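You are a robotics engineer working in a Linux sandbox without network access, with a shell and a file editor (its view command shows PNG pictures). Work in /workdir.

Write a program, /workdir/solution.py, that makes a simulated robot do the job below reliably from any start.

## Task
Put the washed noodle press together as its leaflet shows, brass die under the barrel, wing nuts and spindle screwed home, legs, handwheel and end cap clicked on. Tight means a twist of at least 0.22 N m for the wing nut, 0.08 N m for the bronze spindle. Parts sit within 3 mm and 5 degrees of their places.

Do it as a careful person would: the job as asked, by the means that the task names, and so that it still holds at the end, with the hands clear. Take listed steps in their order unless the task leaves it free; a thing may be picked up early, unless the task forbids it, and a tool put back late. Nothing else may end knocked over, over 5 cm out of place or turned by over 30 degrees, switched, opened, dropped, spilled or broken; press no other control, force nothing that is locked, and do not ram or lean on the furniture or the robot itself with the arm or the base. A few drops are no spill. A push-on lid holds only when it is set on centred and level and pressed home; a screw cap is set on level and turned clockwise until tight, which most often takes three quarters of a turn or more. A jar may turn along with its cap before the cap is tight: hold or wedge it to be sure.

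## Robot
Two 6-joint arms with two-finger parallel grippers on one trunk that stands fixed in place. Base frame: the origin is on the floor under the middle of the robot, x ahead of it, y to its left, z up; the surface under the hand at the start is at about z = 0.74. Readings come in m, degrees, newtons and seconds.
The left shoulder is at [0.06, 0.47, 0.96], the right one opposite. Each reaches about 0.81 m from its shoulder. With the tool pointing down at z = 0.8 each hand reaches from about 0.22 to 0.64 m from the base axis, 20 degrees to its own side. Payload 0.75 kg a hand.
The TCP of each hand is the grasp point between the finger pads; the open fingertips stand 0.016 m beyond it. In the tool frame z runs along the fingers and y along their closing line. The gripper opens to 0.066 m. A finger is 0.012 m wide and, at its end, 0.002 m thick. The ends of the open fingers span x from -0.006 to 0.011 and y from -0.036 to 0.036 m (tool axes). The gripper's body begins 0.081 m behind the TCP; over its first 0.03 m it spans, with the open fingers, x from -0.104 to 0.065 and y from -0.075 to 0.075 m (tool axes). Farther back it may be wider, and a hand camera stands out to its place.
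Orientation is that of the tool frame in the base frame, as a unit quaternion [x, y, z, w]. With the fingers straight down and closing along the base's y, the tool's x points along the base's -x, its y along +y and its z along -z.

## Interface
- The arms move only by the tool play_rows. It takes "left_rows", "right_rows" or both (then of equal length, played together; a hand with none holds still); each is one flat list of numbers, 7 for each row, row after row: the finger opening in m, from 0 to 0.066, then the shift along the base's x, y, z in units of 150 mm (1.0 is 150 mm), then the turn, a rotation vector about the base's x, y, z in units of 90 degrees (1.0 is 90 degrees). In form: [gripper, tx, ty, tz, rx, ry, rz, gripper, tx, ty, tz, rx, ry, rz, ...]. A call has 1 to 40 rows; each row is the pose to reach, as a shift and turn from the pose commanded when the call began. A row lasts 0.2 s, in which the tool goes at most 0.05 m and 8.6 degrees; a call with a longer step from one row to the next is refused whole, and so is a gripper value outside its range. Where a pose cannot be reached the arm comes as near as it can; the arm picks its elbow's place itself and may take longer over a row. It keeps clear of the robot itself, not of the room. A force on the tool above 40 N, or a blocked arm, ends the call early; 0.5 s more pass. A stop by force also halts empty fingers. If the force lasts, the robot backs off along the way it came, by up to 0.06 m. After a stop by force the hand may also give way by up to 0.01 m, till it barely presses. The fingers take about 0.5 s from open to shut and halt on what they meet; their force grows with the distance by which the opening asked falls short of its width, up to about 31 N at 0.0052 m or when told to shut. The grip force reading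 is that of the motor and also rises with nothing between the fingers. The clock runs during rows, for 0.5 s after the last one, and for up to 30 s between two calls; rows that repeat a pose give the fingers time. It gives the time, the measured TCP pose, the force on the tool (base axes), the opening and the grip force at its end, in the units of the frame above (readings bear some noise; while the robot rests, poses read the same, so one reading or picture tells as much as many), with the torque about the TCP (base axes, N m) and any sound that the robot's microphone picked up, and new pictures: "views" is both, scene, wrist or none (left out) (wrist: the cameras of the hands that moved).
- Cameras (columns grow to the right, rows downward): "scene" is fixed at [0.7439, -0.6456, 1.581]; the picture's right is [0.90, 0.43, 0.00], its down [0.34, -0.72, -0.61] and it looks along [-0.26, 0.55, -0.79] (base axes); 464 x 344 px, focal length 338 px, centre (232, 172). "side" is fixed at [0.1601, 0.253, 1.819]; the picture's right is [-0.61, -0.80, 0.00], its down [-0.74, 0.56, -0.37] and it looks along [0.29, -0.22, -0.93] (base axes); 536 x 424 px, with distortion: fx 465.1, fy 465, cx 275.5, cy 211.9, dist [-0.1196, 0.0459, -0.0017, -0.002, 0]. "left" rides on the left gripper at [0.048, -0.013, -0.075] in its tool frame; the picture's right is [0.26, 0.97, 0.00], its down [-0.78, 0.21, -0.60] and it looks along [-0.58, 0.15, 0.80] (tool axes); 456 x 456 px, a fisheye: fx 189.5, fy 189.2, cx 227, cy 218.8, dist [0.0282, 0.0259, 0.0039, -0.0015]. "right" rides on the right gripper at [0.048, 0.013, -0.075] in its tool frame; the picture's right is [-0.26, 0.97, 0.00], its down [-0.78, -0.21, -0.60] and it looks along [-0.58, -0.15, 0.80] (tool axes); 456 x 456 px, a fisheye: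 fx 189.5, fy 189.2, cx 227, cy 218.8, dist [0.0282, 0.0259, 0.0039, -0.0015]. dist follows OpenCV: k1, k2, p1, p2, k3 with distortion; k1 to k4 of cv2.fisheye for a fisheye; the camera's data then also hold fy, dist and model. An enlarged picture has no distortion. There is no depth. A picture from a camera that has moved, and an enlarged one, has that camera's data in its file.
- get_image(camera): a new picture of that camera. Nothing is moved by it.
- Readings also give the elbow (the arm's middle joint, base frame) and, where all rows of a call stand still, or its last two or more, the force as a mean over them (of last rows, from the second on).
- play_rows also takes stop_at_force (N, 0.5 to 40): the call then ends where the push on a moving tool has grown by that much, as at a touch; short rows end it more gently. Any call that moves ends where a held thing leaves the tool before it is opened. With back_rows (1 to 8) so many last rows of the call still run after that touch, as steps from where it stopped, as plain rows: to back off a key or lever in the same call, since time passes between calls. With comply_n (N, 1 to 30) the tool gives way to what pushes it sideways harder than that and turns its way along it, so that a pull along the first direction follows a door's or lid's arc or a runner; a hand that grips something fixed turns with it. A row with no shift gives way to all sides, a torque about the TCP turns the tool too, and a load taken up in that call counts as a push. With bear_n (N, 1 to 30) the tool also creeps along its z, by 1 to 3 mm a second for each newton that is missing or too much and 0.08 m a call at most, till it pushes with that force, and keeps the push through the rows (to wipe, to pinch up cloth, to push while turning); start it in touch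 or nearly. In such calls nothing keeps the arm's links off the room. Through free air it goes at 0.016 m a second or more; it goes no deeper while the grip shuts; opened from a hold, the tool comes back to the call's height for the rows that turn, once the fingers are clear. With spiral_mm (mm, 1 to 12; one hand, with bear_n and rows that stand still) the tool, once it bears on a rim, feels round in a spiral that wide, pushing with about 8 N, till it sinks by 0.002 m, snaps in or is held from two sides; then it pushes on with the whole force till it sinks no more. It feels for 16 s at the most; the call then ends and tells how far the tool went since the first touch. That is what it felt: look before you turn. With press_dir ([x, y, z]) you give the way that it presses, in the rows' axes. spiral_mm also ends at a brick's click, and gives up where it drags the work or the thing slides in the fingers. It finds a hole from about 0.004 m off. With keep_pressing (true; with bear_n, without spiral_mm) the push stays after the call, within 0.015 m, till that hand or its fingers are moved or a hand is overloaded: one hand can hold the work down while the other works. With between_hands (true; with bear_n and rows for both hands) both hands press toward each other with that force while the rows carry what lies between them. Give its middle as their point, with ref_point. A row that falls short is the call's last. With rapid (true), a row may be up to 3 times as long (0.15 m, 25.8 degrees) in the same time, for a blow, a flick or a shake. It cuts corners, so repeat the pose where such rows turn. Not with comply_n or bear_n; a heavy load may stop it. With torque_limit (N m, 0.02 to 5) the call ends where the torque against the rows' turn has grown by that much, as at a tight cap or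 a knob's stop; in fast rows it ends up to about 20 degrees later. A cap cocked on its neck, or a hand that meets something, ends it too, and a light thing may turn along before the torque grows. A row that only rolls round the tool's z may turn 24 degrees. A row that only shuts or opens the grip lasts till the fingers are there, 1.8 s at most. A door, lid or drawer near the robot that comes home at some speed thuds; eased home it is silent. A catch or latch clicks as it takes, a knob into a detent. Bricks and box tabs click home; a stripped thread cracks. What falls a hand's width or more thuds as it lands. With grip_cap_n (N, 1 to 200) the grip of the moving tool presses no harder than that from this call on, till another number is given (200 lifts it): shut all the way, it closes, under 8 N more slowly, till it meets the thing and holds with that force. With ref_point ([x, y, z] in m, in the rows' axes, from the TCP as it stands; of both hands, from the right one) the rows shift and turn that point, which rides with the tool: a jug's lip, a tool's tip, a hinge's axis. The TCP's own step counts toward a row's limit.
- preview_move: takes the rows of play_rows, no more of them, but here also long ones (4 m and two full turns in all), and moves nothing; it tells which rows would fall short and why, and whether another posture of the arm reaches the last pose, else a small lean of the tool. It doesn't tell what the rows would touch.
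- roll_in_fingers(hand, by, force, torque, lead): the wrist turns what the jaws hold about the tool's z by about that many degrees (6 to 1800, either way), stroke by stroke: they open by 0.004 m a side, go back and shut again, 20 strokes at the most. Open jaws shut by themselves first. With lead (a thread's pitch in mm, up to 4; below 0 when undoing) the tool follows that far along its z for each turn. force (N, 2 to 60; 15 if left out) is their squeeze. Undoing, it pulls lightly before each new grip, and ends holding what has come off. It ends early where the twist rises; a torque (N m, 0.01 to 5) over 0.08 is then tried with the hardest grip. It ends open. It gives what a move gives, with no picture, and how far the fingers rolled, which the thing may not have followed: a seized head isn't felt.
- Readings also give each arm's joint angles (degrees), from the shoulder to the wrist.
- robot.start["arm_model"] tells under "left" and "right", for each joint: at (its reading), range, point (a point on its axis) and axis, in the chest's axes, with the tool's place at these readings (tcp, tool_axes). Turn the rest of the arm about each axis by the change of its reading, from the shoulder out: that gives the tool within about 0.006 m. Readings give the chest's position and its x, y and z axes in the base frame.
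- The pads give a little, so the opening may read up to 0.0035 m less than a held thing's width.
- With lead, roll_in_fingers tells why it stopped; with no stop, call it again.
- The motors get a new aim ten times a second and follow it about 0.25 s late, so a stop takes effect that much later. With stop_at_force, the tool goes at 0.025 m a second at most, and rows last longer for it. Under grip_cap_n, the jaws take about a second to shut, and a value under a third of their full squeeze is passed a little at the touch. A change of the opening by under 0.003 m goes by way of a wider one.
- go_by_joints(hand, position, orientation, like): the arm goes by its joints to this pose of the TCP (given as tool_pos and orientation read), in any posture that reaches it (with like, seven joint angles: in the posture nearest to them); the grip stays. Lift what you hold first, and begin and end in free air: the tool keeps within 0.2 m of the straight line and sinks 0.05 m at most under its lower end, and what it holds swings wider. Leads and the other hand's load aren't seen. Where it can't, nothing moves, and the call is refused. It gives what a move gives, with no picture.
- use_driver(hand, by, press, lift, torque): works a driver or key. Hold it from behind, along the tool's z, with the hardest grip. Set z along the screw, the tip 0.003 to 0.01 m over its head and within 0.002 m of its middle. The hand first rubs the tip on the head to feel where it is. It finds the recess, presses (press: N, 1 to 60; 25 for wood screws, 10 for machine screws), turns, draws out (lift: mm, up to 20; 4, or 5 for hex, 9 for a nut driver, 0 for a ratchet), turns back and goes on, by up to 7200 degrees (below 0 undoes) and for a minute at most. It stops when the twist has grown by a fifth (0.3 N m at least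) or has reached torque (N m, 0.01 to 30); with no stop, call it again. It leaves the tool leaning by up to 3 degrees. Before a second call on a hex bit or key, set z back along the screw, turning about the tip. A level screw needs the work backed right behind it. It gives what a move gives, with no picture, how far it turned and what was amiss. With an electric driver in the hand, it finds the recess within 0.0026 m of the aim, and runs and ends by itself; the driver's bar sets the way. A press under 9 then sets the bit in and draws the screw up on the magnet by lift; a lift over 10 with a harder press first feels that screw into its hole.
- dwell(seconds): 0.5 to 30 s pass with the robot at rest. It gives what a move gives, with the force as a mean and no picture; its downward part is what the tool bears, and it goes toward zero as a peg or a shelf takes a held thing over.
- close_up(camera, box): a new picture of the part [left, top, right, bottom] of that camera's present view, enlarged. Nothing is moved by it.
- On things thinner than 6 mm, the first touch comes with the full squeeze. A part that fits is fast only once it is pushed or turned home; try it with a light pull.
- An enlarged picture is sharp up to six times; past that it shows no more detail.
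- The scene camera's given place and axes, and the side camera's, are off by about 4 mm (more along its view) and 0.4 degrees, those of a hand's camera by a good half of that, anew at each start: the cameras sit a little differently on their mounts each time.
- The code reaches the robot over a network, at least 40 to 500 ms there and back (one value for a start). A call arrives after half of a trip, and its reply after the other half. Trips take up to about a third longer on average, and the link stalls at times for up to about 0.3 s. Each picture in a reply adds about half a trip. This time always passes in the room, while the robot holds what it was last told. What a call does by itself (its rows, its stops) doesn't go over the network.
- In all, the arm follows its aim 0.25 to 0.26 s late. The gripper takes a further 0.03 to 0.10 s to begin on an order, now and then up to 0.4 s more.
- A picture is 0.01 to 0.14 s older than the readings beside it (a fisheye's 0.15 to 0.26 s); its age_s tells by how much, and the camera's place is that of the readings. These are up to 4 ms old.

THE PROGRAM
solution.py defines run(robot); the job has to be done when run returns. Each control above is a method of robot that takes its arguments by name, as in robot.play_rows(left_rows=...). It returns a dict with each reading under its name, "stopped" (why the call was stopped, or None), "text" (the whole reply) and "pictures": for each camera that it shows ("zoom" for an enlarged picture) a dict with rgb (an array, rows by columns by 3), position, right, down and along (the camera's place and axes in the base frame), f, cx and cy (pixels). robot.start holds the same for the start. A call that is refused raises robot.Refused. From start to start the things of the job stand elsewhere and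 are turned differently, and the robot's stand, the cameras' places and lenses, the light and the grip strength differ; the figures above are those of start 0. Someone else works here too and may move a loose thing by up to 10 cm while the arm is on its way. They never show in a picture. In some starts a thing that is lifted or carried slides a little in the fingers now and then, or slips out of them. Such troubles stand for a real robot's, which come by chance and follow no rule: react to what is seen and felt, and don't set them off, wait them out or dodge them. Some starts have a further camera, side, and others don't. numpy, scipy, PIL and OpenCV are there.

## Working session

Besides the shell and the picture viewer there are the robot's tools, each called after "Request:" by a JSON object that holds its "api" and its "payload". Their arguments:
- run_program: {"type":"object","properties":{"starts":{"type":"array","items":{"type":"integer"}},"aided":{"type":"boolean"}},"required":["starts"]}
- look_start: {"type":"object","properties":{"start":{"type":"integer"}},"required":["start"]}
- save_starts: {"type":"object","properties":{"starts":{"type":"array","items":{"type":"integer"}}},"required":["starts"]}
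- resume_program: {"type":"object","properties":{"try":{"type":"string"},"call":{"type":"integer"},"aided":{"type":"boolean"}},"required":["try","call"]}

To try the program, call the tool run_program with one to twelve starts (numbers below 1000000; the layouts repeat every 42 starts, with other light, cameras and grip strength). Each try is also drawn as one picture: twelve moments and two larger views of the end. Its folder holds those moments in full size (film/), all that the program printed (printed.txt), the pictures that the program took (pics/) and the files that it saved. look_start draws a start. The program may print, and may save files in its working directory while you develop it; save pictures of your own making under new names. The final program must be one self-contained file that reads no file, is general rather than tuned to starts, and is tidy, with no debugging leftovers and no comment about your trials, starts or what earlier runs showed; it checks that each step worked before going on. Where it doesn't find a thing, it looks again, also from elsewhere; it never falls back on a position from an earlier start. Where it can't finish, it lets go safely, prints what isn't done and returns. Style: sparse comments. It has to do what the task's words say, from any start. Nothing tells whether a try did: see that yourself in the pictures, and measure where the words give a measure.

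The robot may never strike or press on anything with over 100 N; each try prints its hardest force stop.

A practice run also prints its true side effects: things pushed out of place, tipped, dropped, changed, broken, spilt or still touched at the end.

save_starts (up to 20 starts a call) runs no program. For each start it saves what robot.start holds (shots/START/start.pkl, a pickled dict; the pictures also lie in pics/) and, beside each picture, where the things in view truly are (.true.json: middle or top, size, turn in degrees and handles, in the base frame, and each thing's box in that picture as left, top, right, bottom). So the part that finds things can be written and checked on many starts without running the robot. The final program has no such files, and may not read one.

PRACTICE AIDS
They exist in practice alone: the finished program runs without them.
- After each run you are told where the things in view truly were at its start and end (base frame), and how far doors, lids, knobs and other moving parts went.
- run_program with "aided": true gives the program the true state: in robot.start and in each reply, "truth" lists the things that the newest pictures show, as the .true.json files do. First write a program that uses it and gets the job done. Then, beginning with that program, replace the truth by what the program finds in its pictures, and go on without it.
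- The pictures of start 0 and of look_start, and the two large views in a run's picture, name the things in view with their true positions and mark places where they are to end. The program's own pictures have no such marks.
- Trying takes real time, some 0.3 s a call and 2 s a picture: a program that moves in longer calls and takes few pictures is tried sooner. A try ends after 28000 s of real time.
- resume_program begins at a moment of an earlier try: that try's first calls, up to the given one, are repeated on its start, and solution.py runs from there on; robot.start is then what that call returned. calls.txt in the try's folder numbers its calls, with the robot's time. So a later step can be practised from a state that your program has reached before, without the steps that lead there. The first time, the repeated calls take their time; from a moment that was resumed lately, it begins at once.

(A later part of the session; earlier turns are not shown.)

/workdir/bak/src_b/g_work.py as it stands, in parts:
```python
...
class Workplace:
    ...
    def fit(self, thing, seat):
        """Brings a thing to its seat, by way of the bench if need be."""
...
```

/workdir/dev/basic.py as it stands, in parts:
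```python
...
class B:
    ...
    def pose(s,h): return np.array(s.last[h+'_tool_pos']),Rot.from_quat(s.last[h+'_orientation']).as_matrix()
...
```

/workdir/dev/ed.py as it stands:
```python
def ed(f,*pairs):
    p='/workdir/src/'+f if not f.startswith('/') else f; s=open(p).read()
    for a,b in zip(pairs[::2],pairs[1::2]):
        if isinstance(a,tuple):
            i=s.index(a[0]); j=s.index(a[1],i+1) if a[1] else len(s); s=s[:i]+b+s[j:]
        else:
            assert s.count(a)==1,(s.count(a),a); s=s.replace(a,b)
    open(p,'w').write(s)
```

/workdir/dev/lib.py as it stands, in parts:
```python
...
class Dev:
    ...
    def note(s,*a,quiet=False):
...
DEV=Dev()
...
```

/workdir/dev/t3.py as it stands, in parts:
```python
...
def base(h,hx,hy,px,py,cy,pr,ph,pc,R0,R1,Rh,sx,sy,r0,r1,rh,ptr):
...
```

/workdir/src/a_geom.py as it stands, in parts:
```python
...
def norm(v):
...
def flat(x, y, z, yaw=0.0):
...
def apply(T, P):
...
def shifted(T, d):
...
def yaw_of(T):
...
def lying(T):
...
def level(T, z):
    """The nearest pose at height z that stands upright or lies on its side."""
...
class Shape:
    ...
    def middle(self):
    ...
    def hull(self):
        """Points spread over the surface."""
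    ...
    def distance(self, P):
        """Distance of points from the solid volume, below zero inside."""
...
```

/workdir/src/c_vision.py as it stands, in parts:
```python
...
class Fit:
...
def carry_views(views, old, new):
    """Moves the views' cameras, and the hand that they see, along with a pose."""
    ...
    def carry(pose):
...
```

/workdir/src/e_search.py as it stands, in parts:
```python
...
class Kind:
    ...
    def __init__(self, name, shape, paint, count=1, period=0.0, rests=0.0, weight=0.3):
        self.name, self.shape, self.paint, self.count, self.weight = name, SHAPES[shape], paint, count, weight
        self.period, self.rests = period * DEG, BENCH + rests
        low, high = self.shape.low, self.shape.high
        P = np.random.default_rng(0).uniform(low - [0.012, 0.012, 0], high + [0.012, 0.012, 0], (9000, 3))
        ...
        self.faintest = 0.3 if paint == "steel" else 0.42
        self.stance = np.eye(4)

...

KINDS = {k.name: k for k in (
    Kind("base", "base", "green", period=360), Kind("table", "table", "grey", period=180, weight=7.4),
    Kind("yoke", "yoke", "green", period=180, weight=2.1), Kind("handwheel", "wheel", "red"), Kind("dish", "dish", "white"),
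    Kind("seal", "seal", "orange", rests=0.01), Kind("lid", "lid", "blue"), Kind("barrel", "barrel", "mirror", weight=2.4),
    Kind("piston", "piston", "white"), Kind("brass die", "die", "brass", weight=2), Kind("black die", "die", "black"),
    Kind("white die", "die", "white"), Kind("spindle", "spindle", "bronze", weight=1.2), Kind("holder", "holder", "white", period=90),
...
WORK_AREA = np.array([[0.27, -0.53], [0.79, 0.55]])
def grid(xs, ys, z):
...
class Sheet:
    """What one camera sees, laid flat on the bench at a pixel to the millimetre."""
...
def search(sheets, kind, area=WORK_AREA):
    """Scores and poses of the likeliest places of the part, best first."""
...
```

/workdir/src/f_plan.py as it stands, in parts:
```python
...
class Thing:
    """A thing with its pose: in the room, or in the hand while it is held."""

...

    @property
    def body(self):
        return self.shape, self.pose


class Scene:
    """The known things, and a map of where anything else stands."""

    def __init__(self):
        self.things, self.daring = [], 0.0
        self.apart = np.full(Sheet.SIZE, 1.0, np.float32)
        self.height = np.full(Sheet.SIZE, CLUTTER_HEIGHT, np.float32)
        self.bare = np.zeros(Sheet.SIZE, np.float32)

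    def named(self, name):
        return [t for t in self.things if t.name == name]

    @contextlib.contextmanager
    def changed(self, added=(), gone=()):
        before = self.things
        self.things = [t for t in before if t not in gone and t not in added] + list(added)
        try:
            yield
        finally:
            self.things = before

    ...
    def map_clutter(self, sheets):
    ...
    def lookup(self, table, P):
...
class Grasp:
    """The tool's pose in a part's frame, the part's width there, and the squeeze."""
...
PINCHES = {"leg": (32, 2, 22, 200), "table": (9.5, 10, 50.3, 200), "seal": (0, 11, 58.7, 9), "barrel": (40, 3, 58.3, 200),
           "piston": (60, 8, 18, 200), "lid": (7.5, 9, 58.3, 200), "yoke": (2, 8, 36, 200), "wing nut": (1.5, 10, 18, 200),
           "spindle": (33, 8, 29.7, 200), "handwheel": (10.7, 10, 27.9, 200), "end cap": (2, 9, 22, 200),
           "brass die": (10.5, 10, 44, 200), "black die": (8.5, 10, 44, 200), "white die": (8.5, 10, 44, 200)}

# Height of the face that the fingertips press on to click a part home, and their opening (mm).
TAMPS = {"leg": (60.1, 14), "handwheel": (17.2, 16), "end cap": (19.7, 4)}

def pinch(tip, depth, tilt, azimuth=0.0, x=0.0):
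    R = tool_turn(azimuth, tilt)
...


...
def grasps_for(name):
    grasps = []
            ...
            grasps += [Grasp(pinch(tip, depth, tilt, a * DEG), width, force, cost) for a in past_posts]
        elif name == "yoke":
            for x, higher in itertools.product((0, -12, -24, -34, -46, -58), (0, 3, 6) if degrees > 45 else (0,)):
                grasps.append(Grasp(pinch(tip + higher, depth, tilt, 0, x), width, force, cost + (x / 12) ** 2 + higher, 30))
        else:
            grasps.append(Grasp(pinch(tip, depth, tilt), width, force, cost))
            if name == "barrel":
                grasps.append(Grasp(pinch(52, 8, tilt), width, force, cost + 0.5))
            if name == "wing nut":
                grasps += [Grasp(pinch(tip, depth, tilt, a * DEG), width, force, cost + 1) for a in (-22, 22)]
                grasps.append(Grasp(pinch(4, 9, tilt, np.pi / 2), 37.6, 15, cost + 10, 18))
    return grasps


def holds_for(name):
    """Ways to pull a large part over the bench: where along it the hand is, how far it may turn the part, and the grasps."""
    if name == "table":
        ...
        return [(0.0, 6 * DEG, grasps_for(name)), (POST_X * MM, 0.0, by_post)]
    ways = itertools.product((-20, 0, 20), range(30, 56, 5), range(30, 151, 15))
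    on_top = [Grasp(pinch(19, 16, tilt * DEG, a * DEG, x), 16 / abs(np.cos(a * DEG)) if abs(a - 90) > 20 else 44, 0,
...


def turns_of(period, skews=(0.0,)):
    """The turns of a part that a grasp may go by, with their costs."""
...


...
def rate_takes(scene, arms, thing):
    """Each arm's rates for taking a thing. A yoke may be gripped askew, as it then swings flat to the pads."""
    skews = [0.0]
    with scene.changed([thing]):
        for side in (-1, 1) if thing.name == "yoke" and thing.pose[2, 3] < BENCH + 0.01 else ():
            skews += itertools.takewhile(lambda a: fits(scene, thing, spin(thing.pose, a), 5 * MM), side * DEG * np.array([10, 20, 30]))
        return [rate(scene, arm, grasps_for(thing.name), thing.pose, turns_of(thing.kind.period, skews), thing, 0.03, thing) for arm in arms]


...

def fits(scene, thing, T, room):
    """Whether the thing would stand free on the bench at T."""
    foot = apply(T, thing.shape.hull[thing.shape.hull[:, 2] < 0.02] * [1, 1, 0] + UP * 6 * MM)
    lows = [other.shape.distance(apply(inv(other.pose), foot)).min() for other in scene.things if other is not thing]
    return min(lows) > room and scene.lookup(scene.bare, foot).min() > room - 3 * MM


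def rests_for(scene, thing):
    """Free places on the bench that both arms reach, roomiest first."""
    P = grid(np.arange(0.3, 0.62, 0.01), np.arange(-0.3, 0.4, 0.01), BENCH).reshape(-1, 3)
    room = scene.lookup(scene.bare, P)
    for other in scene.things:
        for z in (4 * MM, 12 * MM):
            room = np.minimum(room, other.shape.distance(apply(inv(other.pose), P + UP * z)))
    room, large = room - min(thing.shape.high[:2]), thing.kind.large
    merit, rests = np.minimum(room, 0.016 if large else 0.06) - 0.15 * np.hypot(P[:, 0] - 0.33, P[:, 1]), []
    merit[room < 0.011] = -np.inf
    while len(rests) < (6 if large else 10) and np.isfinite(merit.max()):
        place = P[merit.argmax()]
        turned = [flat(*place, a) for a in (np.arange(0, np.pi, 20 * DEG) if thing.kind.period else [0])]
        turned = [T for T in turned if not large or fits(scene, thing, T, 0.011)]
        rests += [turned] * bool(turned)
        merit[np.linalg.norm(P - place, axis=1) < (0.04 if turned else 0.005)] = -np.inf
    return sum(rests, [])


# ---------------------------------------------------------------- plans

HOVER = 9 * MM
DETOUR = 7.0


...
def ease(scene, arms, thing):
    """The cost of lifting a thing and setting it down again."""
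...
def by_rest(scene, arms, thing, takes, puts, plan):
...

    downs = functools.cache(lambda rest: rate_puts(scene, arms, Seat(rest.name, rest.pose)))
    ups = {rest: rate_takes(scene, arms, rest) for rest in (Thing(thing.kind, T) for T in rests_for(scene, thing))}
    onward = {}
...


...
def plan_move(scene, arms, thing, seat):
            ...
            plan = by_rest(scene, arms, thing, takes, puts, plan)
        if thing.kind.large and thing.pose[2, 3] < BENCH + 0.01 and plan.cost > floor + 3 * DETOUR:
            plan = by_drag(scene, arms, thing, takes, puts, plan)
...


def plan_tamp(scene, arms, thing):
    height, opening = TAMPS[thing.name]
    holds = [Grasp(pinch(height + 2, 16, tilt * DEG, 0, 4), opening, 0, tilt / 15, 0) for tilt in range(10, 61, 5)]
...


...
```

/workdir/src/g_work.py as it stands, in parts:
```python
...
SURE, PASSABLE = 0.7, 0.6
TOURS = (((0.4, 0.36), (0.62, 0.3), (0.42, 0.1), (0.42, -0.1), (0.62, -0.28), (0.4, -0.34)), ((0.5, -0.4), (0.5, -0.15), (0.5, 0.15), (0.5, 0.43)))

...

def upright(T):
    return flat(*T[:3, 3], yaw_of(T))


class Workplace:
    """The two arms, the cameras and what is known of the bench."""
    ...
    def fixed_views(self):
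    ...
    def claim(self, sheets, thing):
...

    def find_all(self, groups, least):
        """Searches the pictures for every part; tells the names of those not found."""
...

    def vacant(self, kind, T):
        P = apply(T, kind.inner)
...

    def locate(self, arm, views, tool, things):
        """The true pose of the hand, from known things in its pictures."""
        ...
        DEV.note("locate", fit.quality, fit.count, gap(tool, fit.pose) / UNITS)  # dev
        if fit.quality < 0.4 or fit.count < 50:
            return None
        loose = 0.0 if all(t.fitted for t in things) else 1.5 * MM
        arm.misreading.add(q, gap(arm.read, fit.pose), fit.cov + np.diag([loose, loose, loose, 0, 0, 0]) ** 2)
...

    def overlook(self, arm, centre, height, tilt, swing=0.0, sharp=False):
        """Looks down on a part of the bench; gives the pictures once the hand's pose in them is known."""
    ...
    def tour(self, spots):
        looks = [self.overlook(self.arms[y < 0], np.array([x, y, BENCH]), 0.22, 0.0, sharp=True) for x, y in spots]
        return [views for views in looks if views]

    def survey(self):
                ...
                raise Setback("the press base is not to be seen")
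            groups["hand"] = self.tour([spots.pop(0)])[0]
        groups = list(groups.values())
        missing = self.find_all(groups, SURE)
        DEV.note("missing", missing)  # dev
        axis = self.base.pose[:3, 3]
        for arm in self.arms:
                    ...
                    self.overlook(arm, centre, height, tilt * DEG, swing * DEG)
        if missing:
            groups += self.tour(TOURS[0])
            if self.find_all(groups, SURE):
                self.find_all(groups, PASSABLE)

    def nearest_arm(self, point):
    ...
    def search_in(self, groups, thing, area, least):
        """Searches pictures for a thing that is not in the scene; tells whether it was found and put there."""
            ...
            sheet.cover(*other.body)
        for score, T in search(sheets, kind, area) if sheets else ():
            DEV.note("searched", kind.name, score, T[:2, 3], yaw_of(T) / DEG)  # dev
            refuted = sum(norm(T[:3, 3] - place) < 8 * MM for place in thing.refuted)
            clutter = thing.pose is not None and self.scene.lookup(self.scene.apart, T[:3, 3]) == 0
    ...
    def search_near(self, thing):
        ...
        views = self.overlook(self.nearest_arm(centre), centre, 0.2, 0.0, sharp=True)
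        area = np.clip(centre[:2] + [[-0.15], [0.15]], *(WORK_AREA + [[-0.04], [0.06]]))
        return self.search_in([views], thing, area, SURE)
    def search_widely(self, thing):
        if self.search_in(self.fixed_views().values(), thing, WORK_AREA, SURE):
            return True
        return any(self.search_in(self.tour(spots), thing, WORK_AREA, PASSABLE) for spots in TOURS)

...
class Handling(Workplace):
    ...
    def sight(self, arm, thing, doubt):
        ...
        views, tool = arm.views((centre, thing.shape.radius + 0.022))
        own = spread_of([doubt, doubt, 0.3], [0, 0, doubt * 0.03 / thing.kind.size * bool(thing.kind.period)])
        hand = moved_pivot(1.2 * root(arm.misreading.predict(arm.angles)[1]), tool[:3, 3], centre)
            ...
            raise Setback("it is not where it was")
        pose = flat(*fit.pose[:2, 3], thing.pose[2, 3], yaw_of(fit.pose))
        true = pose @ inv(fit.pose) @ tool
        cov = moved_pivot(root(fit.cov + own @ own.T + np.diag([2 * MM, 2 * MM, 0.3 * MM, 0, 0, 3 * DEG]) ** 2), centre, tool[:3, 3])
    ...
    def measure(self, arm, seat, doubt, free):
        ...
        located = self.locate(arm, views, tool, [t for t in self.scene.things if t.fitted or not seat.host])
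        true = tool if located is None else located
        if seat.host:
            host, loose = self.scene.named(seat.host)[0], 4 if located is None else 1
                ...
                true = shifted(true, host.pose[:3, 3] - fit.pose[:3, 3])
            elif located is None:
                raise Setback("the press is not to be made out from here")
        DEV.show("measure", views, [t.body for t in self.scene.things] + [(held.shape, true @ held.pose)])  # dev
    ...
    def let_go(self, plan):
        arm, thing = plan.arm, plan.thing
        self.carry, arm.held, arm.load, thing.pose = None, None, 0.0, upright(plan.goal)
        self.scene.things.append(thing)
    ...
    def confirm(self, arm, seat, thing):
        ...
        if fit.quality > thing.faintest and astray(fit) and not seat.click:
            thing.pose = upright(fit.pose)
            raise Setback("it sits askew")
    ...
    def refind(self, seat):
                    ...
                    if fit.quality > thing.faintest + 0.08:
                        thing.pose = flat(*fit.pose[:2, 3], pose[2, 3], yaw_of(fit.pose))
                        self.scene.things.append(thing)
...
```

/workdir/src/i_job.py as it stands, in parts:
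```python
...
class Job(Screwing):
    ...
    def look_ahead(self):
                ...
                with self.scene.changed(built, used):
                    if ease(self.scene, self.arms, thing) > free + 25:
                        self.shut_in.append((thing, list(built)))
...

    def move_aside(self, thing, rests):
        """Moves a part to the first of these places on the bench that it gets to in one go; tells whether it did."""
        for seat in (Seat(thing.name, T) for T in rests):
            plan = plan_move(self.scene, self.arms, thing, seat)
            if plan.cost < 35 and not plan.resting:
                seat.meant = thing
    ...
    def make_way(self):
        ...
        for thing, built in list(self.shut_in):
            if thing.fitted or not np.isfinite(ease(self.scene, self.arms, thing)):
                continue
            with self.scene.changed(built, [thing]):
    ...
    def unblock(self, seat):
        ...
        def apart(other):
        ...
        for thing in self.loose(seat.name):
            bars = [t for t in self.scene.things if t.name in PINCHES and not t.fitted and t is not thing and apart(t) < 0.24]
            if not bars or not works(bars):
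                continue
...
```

```bash
cd /workdir; PYTHONPATH=dev python3 - <<'E'
from ed import ed
ed('f_plan.py',
('# Height of the face that the fingertips press on','def pinch('),'''# Height of the face that the fingertips bear on, to click a part home or to pull it over the bench, and their opening (mm).
TOPS = {"leg": (60.1, 14), "handwheel": (17.2, 16), "end cap": (19.7, 4), "lid": (16.1, 30),
        "brass die": (18, 16), "black die": (18, 16), "white die": (18, 16)}


''',
'''                grasps.append(Grasp(pinch(4, 9, tilt, np.pi / 2), 37.6, 15, cost + 10, 18))
    return grasps
''','''                grasps.append(Grasp(pinch(4, 9, tilt, np.pi / 2), 37.6, 15, cost + 10, 18))
    if KINDS[name].slender:
        for degrees, side in itertools.product(range(30, 101, 10), (1, -1)):
            grasps.append(Grasp(pinch(tip, 10, side * degrees * DEG), width, force, 25 + ((degrees - 45) / 25) ** 2 - side))
    return grasps
''',
'''    """Ways to pull a large part over the bench''','''    """Ways to pull a flat part over the bench''',
('''    ways = itertools.product((-20, 0, 20), range(30, 56, 5)''','def turns_of'),'''    if name == "yoke":
        ways = itertools.product((-20, 0, 20), range(30, 56, 5), range(30, 151, 15))
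        on_top = [Grasp(pinch(19, 16, tilt * DEG, a * DEG, x), 16 / abs(np.cos(a * DEG)) if abs(a - 90) > 20 else 44, 0,
                        (x / 10) ** 2 + tilt / 30 + ((a - 90) / 25) ** 2, 0) for x, tilt, a in ways]
        return [(0.0, 5 * DEG, on_top)]
    if name not in TOPS or KINDS[name].size < 0.02:
        return []
    (top, opening), ways = TOPS[name], itertools.product((0, -7), range(20, 56, 5), range(0, 180, 15))
    return [(0.0, 0.0, [Grasp(flat(0, 0, 0, a * DEG) @ pinch(top + 3, 16, tilt * DEG, 0, x), opening, 0, tilt / 30 - x / 4, 0) for x, tilt, a in ways])]


''',
'''    skews = [0.0]
    with scene.changed([thing]):
''','''    period, skews = (np.pi, [0.0, -15 * DEG, 15 * DEG]) if lying(thing.pose) else (thing.kind.period, [0.0])
    with scene.changed([thing]):
''','turns_of(thing.kind.period, skews)','turns_of(period, skews)',
('def fits(scene','# ---------------------------------------------------------------- plans'),'''def fits(scene, thing, T, room):
    """Whether the thing would stand free on the bench at T, or at each of an array of poses."""
    foot = thing.shape.hull[thing.shape.hull[:, 2] < 0.02] * [1, 1, 0] + UP * 6 * MM
    P = foot @ np.swapaxes(T[..., :3, :3], -1, -2) + T[..., None, :3, 3]
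    lows = [other.shape.distance(apply(inv(other.pose), P.reshape(-1, 3))) for other in scene.things if other is not thing]
    return np.minimum(np.min(lows, 0).reshape(P.shape[:-1]), scene.lookup(scene.bare, P) + 3 * MM).min(-1) > room


def rests_for(scene, thing, on_side=False):
    """Free places on the bench that both arms reach, roomiest first."""
    P = grid(np.arange(0.3, 0.62, 0.01), np.arange(-0.3, 0.4, 0.01), BENCH).reshape(-1, 3)
    room = scene.lookup(scene.bare, P)
    for other in scene.things:
        for z in (4 * MM, 12 * MM):
            room = np.minimum(room, other.shape.distance(apply(inv(other.pose), P + UP * z)))
    room, large = room - (thing.shape.radius if on_side else min(thing.shape.high[:2])), thing.kind.large
    merit, rests = np.minimum(room, 0.016 if large else 0.06) - 0.15 * np.hypot(P[:, 0] - 0.33, P[:, 1]), []
    merit[room < 0.011] = -np.inf
    while len(rests) < (8 if large or on_side else 10) and np.isfinite(merit.max()):
        place = P[merit.argmax()]
        turned = np.array([flat(*place, a) for a in (np.arange(0, np.pi, 5 * DEG) if thing.kind.period else [0])])
        turned = turned[fits(scene, thing, turned, 0.011)] if large else turned
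        turned = list(turned[(len(turned) - 1) % 4 // 2::4])
        if on_side:
            turned += [flat(*place, a * DEG) @ thing.kind.fallen.stance for a in (-45, 45)]
        rests += [turned] * bool(turned)
        merit[np.linalg.norm(P - place, axis=1) < (0.04 if turned else 0.005)] = -np.inf
    return sum(rests, [])


''',
'for T in rests_for(scene, thing))}','for T in rests_for(scene, thing, lying(thing.pose)))}',
'if thing.kind.large and thing.pose[2, 3] < BENCH + 0.01 and plan.cost > floor + 3 * DETOUR:','if thing.pose[2, 3] < BENCH + 0.01 and plan.cost > floor + (3 if thing.kind.large else 6) * DETOUR:',
'height, opening = TAMPS[thing.name]','height, opening = TOPS[thing.name]')
ed('e_search.py',('''        self.stance = np.eye(4)''','KINDS = {'),'''        self.slender, self.stance = high[2] > 4 * self.size, np.eye(4)

    @property
    def fallen(self):
        """A slender kind as it is searched for when it lies on its side."""
        kind = copy.copy(self)
        kind.stance, kind.period, kind.large = shifted(ON_SIDE, [self.shape.middle[2], 0, self.size]), 2 * np.pi, True
        return kind


''')
ed('g_work.py',
'''def upright(T):
    return flat(*T[:3, 3], yaw_of(T))


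''','',
'TOURS = (((0.4, 0.36), (0.62, 0.3), (0.42, 0.1), (0.42, -0.1), (0.62, -0.28), (0.4, -0.34)), ((0.5, -0.4), (0.5, -0.15), (0.5, 0.15), (0.5, 0.43)))',
'''# Spots to look down on, with y counted from the base.
TOURS = (((0.4, 0.32), (0.62, 0.27), (0.42, 0.1), (0.42, -0.1), (0.63, -0.29), (0.4, -0.34)), ((0.5, -0.38), (0.5, -0.15), (0.5, 0.15), (0.5, 0.38)))''',
('    def find_all(self','    def vacant('),'''    @property
    def area(self):
        """The stretch of bench round the base where its parts are looked for."""
        return np.c_[WORK_AREA[:, 0], np.clip(self.base.pose[1, 3] + np.array([-0.46, 0.46]), *WORK_AREA[:, 1])]

    def find_all(self, groups, bars):
        """Searches the pictures for every part, with one bar for the score after the other; tells whether all were found."""
        def wanted(kind):
            return len(self.scene.named(kind.name)) < kind.count

        sheets, kinds = [Sheet(views) for views in groups], list(KINDS.values())
        self.scene.things = []
        self.claim(sheets, self.base)
        for least, kind in itertools.product(bars, kinds + [kind.fallen for kind in kinds if kind.slender]):
            for score, T in search(sheets, kind, self.area) if wanted(kind) and (kind.name != "holder" or least == SURE) else ():
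                if score > least and wanted(kind) and self.vacant(kind, T):
                    DEV.note("found", kind.name, score, T[:2, 3], yaw_of(T) / DEG, "lying" * lying(T), quiet=True)  # dev
                    self.claim(sheets, Thing(KINDS[kind.name], T))
                    if kind.name == "seal":
                        self.claim(sheets, Thing(None, flat(*T[:2, 3], BENCH), SHAPES["stand"]))
        self.scene.map_clutter(sheets)
        DEV.note("missing", [kind.name for kind in kinds if wanted(kind)])  # dev
        return not any(wanted(kind) for kind in kinds if kind.name != "holder")

''',
'''        if fit.quality < 0.4 or fit.count < 50:
            return None''','''        if fit.quality < 0.4 or fit.count < 50:
            carry_views(views, fit.pose, tool)
            return None''',
'''        looks = [self.overlook(self.arms[y < 0], np.array([x, y, BENCH]), 0.22, 0.0, sharp=True) for x, y in spots]
        return [views for views in looks if views]''','''        looks, beside = [], self.base.pose[1, 3] if self.base else 0.0
        for x, y in spots:
            with contextlib.suppress(Stuck):
                looks.append(self.overlook(self.arms[int(y + beside < 0)], np.array([x, y + beside, BENCH]), 0.22, 0.0, sharp=True))
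        return [views for views in looks if views]''',
'''            groups["hand"] = self.tour([spots.pop(0)])[0]
''','''            groups.update({"hand": views for views in self.tour([spots.pop(0)])})
''',
'''        missing = self.find_all(groups, SURE)
        DEV.note("missing", missing)  # dev
''','''        complete = self.find_all(groups, [SURE])
''',
'''        if missing:
            groups += self.tour(TOURS[0])
            if self.find_all(groups, SURE):
                self.find_all(groups, PASSABLE)
''','''        if not complete:
            self.find_all(groups + self.tour(TOURS[0]), [SURE, PASSABLE])
''',
'''        for score, T in search(sheets, kind, area) if sheets else ():
            DEV.note("searched", kind.name, score, T[:2, 3], yaw_of(T) / DEG)  # dev
''','''        found = [place for stance in [kind, kind.fallen][:1 + kind.slender] if sheets for place in search(sheets, stance, area)]
        for score, T in sorted(found, key=lambda place: -place[0]):
            DEV.note("searched", kind.name, score, T[:2, 3], yaw_of(T) / DEG, "lying" * lying(T))  # dev
''',
'*(WORK_AREA + [[-0.04], [0.06]]))','*(self.area + [[-0.04], [0.06]]))',
'''        if self.search_in(self.fixed_views().values(), thing, WORK_AREA, SURE):
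            return True
        return any(self.search_in(self.tour(spots), thing, WORK_AREA, PASSABLE)''','''        if self.search_in(self.fixed_views().values(), thing, self.area, SURE):
            return True
        return any(self.search_in(self.tour(spots), thing, self.area, PASSABLE)''',
'thing, WORK_AREA, SURE)\n        finally','thing, self.area, SURE)\n        finally',
'doubt * 0.03 / thing.kind.size * bool(thing.kind.period)])','doubt * 0.03 / thing.kind.size * bool(thing.kind.period or lying(thing.pose))])',
'pose = flat(*fit.pose[:2, 3], thing.pose[2, 3], yaw_of(fit.pose))\n        true','pose = level(fit.pose, thing.pose[2, 3])\n        true',
'0.0, upright(plan.goal)','0.0, level(plan.goal, plan.goal[2, 3])',
'thing.pose = upright(fit.pose)','thing.pose = level(fit.pose, fit.pose[2, 3])',
'thing.pose = flat(*fit.pose[:2, 3], pose[2, 3], yaw_of(fit.pose))','thing.pose = level(fit.pose, pose[2, 3])',
'''        true = tool if located is None else located
''','''        if located is None and seat.host:
            located = self.locate(arm, views, tool, self.scene.things)
        true = tool if located is None else located
''',
'''            elif located is None:
''','''            elif located is None and self.carry.tries < 3:
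''')
ed('i_job.py',
'if ease(self.scene, self.arms, thing) > free + 25:','if ease(self.scene, self.arms, thing) > min(free, 100) + 25:',
'''    def move_aside(self, thing, rests):
        """Moves a part to the first of these places on the bench that it gets to in one go; tells whether it did."""''','''    def move_aside(self, thing, rests):
        """Moves a part to the first of these places on the bench that it gets to in one carry; tells whether it did."""''',
'if plan.cost < 35 and not plan.resting:','if plan.cost < (60 if plan.dragging or lying(thing.pose) else 35) and not plan.resting:',
'''            if thing.fitted or not np.isfinite(ease(self.scene, self.arms, thing)):
''','''            if thing.fitted or not (holds_for(thing.name) or np.isfinite(ease(self.scene, self.arms, thing))):
''',
'''            bars = [t for t in self.scene.things if t.name in PINCHES and not t.fitted and t is not thing and apart(t) < 0.24]
''','''            bars = [t for t in self.scene.things if t.name in PINCHES and not t.fitted and t is not thing]
            bars = [t for t in bars if apart(t) < 0.22 + 2 * thing.kind.size]
''')
E
grep -n "level\b" src/*.py | grep -v "level(" ; sed -i 's/^def holds_for/@functools.cache\ndef holds_for/' src/f_plan.py; cat dev/s7.py 2>/dev/null | head -50; ls dev
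```

```text
src/e_search.py:121:        level = total / (total + (0.04 * np.clip(weight, 0.4, 1)) ** 2)
src/e_search.py:125:            line = (level * ((c * c * yy - 2 * c * s * xy + s * s * xx) / total) ** 4).astype(np.float32)
src/g_work.py:412:        level = arm.read[2, 3]
src/g_work.py:413:        over = shifted(over, (level - over[2, 3] - 0.5 * MM) * UP)
src/g_work.py:419:            if arm.read[2, 3] < level - 1.3 * MM:
src/g_work.py:473:        for level in (6, 11, 17, 24):
src/g_work.py:474:            if self.clicked(since) or level > most:
src/g_work.py:476:            arm.push(q, [-UP * f for f in np.linspace(force, level, 5)[1:]])
src/g_work.py:477:            q, force = arm.angles, level
src/h_screw.py:39:        """The tool's pose on the part. Wings are tall enough to be taken at one level all the way down."""
from s3 import truth_bodies
from lib import *
class FR:
    Refused=KeyError
def fake(s):
    D=pickle.load(open(f'/workdir/runs/012_start{s}/survey.pkl','rb')); r=FR(); r.start=D['start']; job=Job(r)
    groups={c:[View(p) for p in ps[1:]] for c,ps in D['fixed'].items()}
    q={a.hand:a.joints(frame([.2,sg*.66,1.06],tool_turn(sg*.93,0))) for a,sg in zip(job.arms,(1,-1))}
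    for vs in groups.values():
        for v in vs: v.blockers=[b for a in job.arms for b in arm_bodies(a.shoulder,q[a.hand])]
    assert job.find_base(groups); miss=job.find_all(list(groups.values()),.64)
    print(s,'missing',miss,{h:round(np.arctan2(*(T[:2,3]-SH[h][:2])[::-1])/DEG) for h,T in job.parks.items()},end=' ')
    for w in D['wrist']:
        job.link.last.update(w['last']); arm=job.arms[w['h']=='right']; tool=arm.true_of(arm.read); v=View(w['pics'][0]); v.pose=tool@arm.mount; v.blockers=hand_bodies(tool,arm.width,.0015)
        T=job.locate(arm,[v],tool,job.scene.things); print('X' if T is None else f'{norm(gap(tool,T)[:3])/MM:.0f}/{norm(gap(tool,T)[3:])/DEG:.1f}',end=' ')
    print(); job.link.robot=r; save_state(job,f'f{s}')
if __name__=='__main__':
    os.makedirs('/workdir/dev/fake',exist_ok=True); os.chdir('/workdir/dev/fake')
    for s in sys.argv[1].split(','): fake(int(s))
__pycache__
basic.py
build.py
calres.pkl
cam.py
ed.py
fake
fitdims.py
lg.py
lib.py
mont.py
rect.py
s1.py
s10.py
s11.py
s12.py
s13.py
s14.py
s15.py
s16.py
s17.py
s18.py
s19.py
s2.py
s20.py
s21.py
s22.py
s23.py
s24.py
s25.py
s26.py
s27.py
s28.py
s29.py
s3.py
s30.py
s31.py
s32.py
s33.py
s4.py
s5.py
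s6.py
s7.py
s8.py
s9.py
stub.py
t1.py
t10.py
t11.py
t12.py
t2.py
t3.py
t4.py
t5.py
t6.py
t7.py
t8.py
t9.py
top.py
unused.py
x1.py
```

```bash
cd /workdir && ls && wc -l src/*.py && ls dev && cat dev/lib.py && cat dev/stub.py
```

```text
bak
dev
pics
runs
shots
solution.py
src
start0
   279 src/a_geom.py
   187 src/b_parts.py
   236 src/c_vision.py
   331 src/d_arm.py
   240 src/e_search.py
   513 src/f_plan.py
   653 src/g_work.py
   192 src/h_screw.py
   173 src/i_job.py
  2804 total
__pycache__
basic.py
build.py
calres.pkl
cam.py
ed.py
fake
fitdims.py
lg.py
lib.py
mont.py
rect.py
s1.py
s10.py
s11.py
s12.py
s13.py
s14.py
s15.py
s16.py
s17.py
s18.py
s19.py
s2.py
s20.py
s21.py
s22.py
s23.py
s24.py
s25.py
s26.py
s27.py
s28.py
s29.py
s3.py
s30.py
s31.py
s32.py
s33.py
s4.py
s5.py
s6.py
s7.py
s8.py
s9.py
stub.py
t1.py
t10.py
t11.py
t12.py
t2.py
t3.py
t4.py
t5.py
t6.py
t7.py
t8.py
t9.py
top.py
unused.py
x1.py
import pickle,sys,glob,os,time,traceback
class Dev:
    calls=0; n=0; t=0; job=None; shots=True; trace=[]
    def call(s,name,args,reply):
        s.calls+=1; s.t=reply.get('t',s.t)
        txt=reply['text']
        for line in txt.split('\n'):
            if any(w in line.lower() for w in('heard','stopped','reach')): s.note('  >>',line[:160])
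        if 'truth' in reply: s.truth=reply['truth']
    def note(s,*a,quiet=False):
        f=lambda x: '['+' '.join(f'{v:.3f}' if np.abs(x).max()<1 and len(x)<3 else f'{v:.1f}' for v in x)+']' if isinstance(x,np.ndarray) else f'{x:.2f}' if isinstance(x,(float,np.floating)) else str(x)
        open('log.txt','a').write(f'{s.calls} {s.t:.0f}s '+' '.join(map(f,a))+'\n')
    last=99; skip=()
    def trouble(s,e):
        tb=traceback.extract_tb(e.__traceback__); s.note('TROUBLE',repr(e)[:90],'<'.join(f.name for f in tb[::-1][:4]))
    def step(s,job):
        k=19-len(job.todo)
        while k in s.skip: job.todo.pop(0); k+=1
        save_state(job,k)
        if k>=s.last: raise Done()
        s.note('=== STEP',k,job.todo[0].name)
    def show(s,name,views,bodies):
        if not s.shots: return
        os.makedirs('dbg',exist_ok=True)
        for k,v in enumerate(views): cv2.imwrite(f'dbg/{s.calls:04d}_{name}{k}.jpg',draw(v,bodies,1.3))
        pickle.dump(([ (v.rgb,{k:x for k,x in v.__dict__.items() if k not in('rgb','_slopes','blockers')},[(SNAME.get(id(b[0])),)+b[1:] for b in v.blockers]) for v in views],[(SNAME.get(id(b[0])),b[1]) for b in bodies]),open(f'dbg/{s.calls:04d}_{name}.pkl','wb')) if os.environ.get('KEEP') else None
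DEV=Dev()
class Done(Exception): pass
for _f in sorted(glob.glob('/workdir/src/[a-z]_*.py')): exec(compile(open(_f).read(),_f,'exec'))
UNITS=np.array([MM]*3+[DEG]*3)
ALLSH={**SHAPES,'f-':FINGER_SHAPES[-1],'f+':FINGER_SHAPES[1],'body':BODY_SHAPE,'limb':LIMB}; SNAME={id(v):k for k,v in ALLSH.items()}
np.set_printoptions(suppress=True,linewidth=200,precision=2)
from mont import mont
def draw(v,bodies,scale=1.5,others=(),im=None,col=(0,0,255)):
    if im is None: im=cv2.resize(v.rgb[:,:,::-1],None,fx=scale,fy=scale,interpolation=cv2.INTER_CUBIC)
    for s,T in bodies:
        P,D=v.visible_edges(s,T,[(o,p,-.12*MM) for o,p in bodies if p is not T]+list(others))
        if not len(P): continue
        for u in (v.project(P)+.5)*scale-.5: cv2.circle(im,tuple(int(round(a*8)) for a in u),7,col,-1,cv2.LINE_AA,3)
    return im
def readpose(r,h): return frame(r[h+'_tool_pos'],Rotation.from_quat(r[h+'_orientation']).as_matrix())
SH={'left':np.array([.06,.47,.96]),'right':np.array([.06,-.47,.96])}
class Pk(pickle.Pickler):
    def persistent_id(s,o):
        if isinstance(o,Shape): return ('s',SNAME[id(o)])
        if isinstance(o,Kind): return ('k',o.name)
        if o is getattr(s,'robot',s): return ('r',0)
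class Un(pickle.Unpickler):
    def persistent_load(s,p): return ALLSH[p[1]] if p[0]=='s' else KINDS[p[1]] if p[0]=='k' else s.robot
def save_state(job,k):
    sc=job.scene; keep=sc.apart,sc.height,sc.bare; sc.apart,sc.height,sc.bare=[a.astype(np.float16) for a in keep]
    pics=job.link.last.pop('pictures',None)
    with open(f'state_{k}.pkl','wb') as f: p=Pk(f); p.robot=job.link.robot; p.dump((job,k,DEV.calls,DEV.t))
    sc.apart,sc.height,sc.bare=keep; DEV.note('STATE',k,'call',DEV.calls)
def upgrade(job):
    job.scene.__dict__.setdefault('daring',0.)
    for k,v in dict(carry=None,lost=None,todo=[],shut_in=[]).items(): job.__dict__.setdefault(k,v)
    for t in job.scene.things:
        t.__dict__.setdefault('faintest',t.kind.faintest if t.kind else 0); t.__dict__.setdefault('quality',0.); t.__dict__.setdefault('refuted',[])
    for a in job.arms: a.__dict__.setdefault('load',0.); a.__dict__.setdefault('strength',MOST_LIFT)
    return job
def load_state(path,robot=None):
    with open(path,'rb') as f: u=Un(f); u.robot=robot; job,k,calls,t=u.load()
    sc=job.scene; sc.apart,sc.height,sc.bare=[a.astype(np.float32) for a in (sc.apart,sc.height,sc.bare)]
    return upgrade(job),k,calls,t
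def dev_run(robot,last=99,resume=None,extra=None,skip=()):
    t0=time.time(); DEV.last,DEV.skip=last,skip; msg='ok'
    try:
        if resume:
            job,first,DEV.calls,DEV.t=load_state(resume,robot); job.link.last.update(robot.start)
            for a in job.active: a.resync()
            if extra: extra(job)
            job.work()
        else:
            job=Job(robot); job.assemble()
        save_state(job,19); job.stand_down()
    except Done: msg='done'
    except Exception as e:
        DEV.note('FAIL',traceback.format_exc()); msg='FAIL '+repr(e)[:100]
        if isinstance(e,Setback): job.stand_down()
    print(msg,f'calls {DEV.calls} t {DEV.t:.0f} real {time.time()-t0:.0f} cpu {time.process_time():.0f}')
import sys; sys.path.insert(0,'/workdir/dev')
from lib import *
def run(robot):
    dev_run(robot)
```

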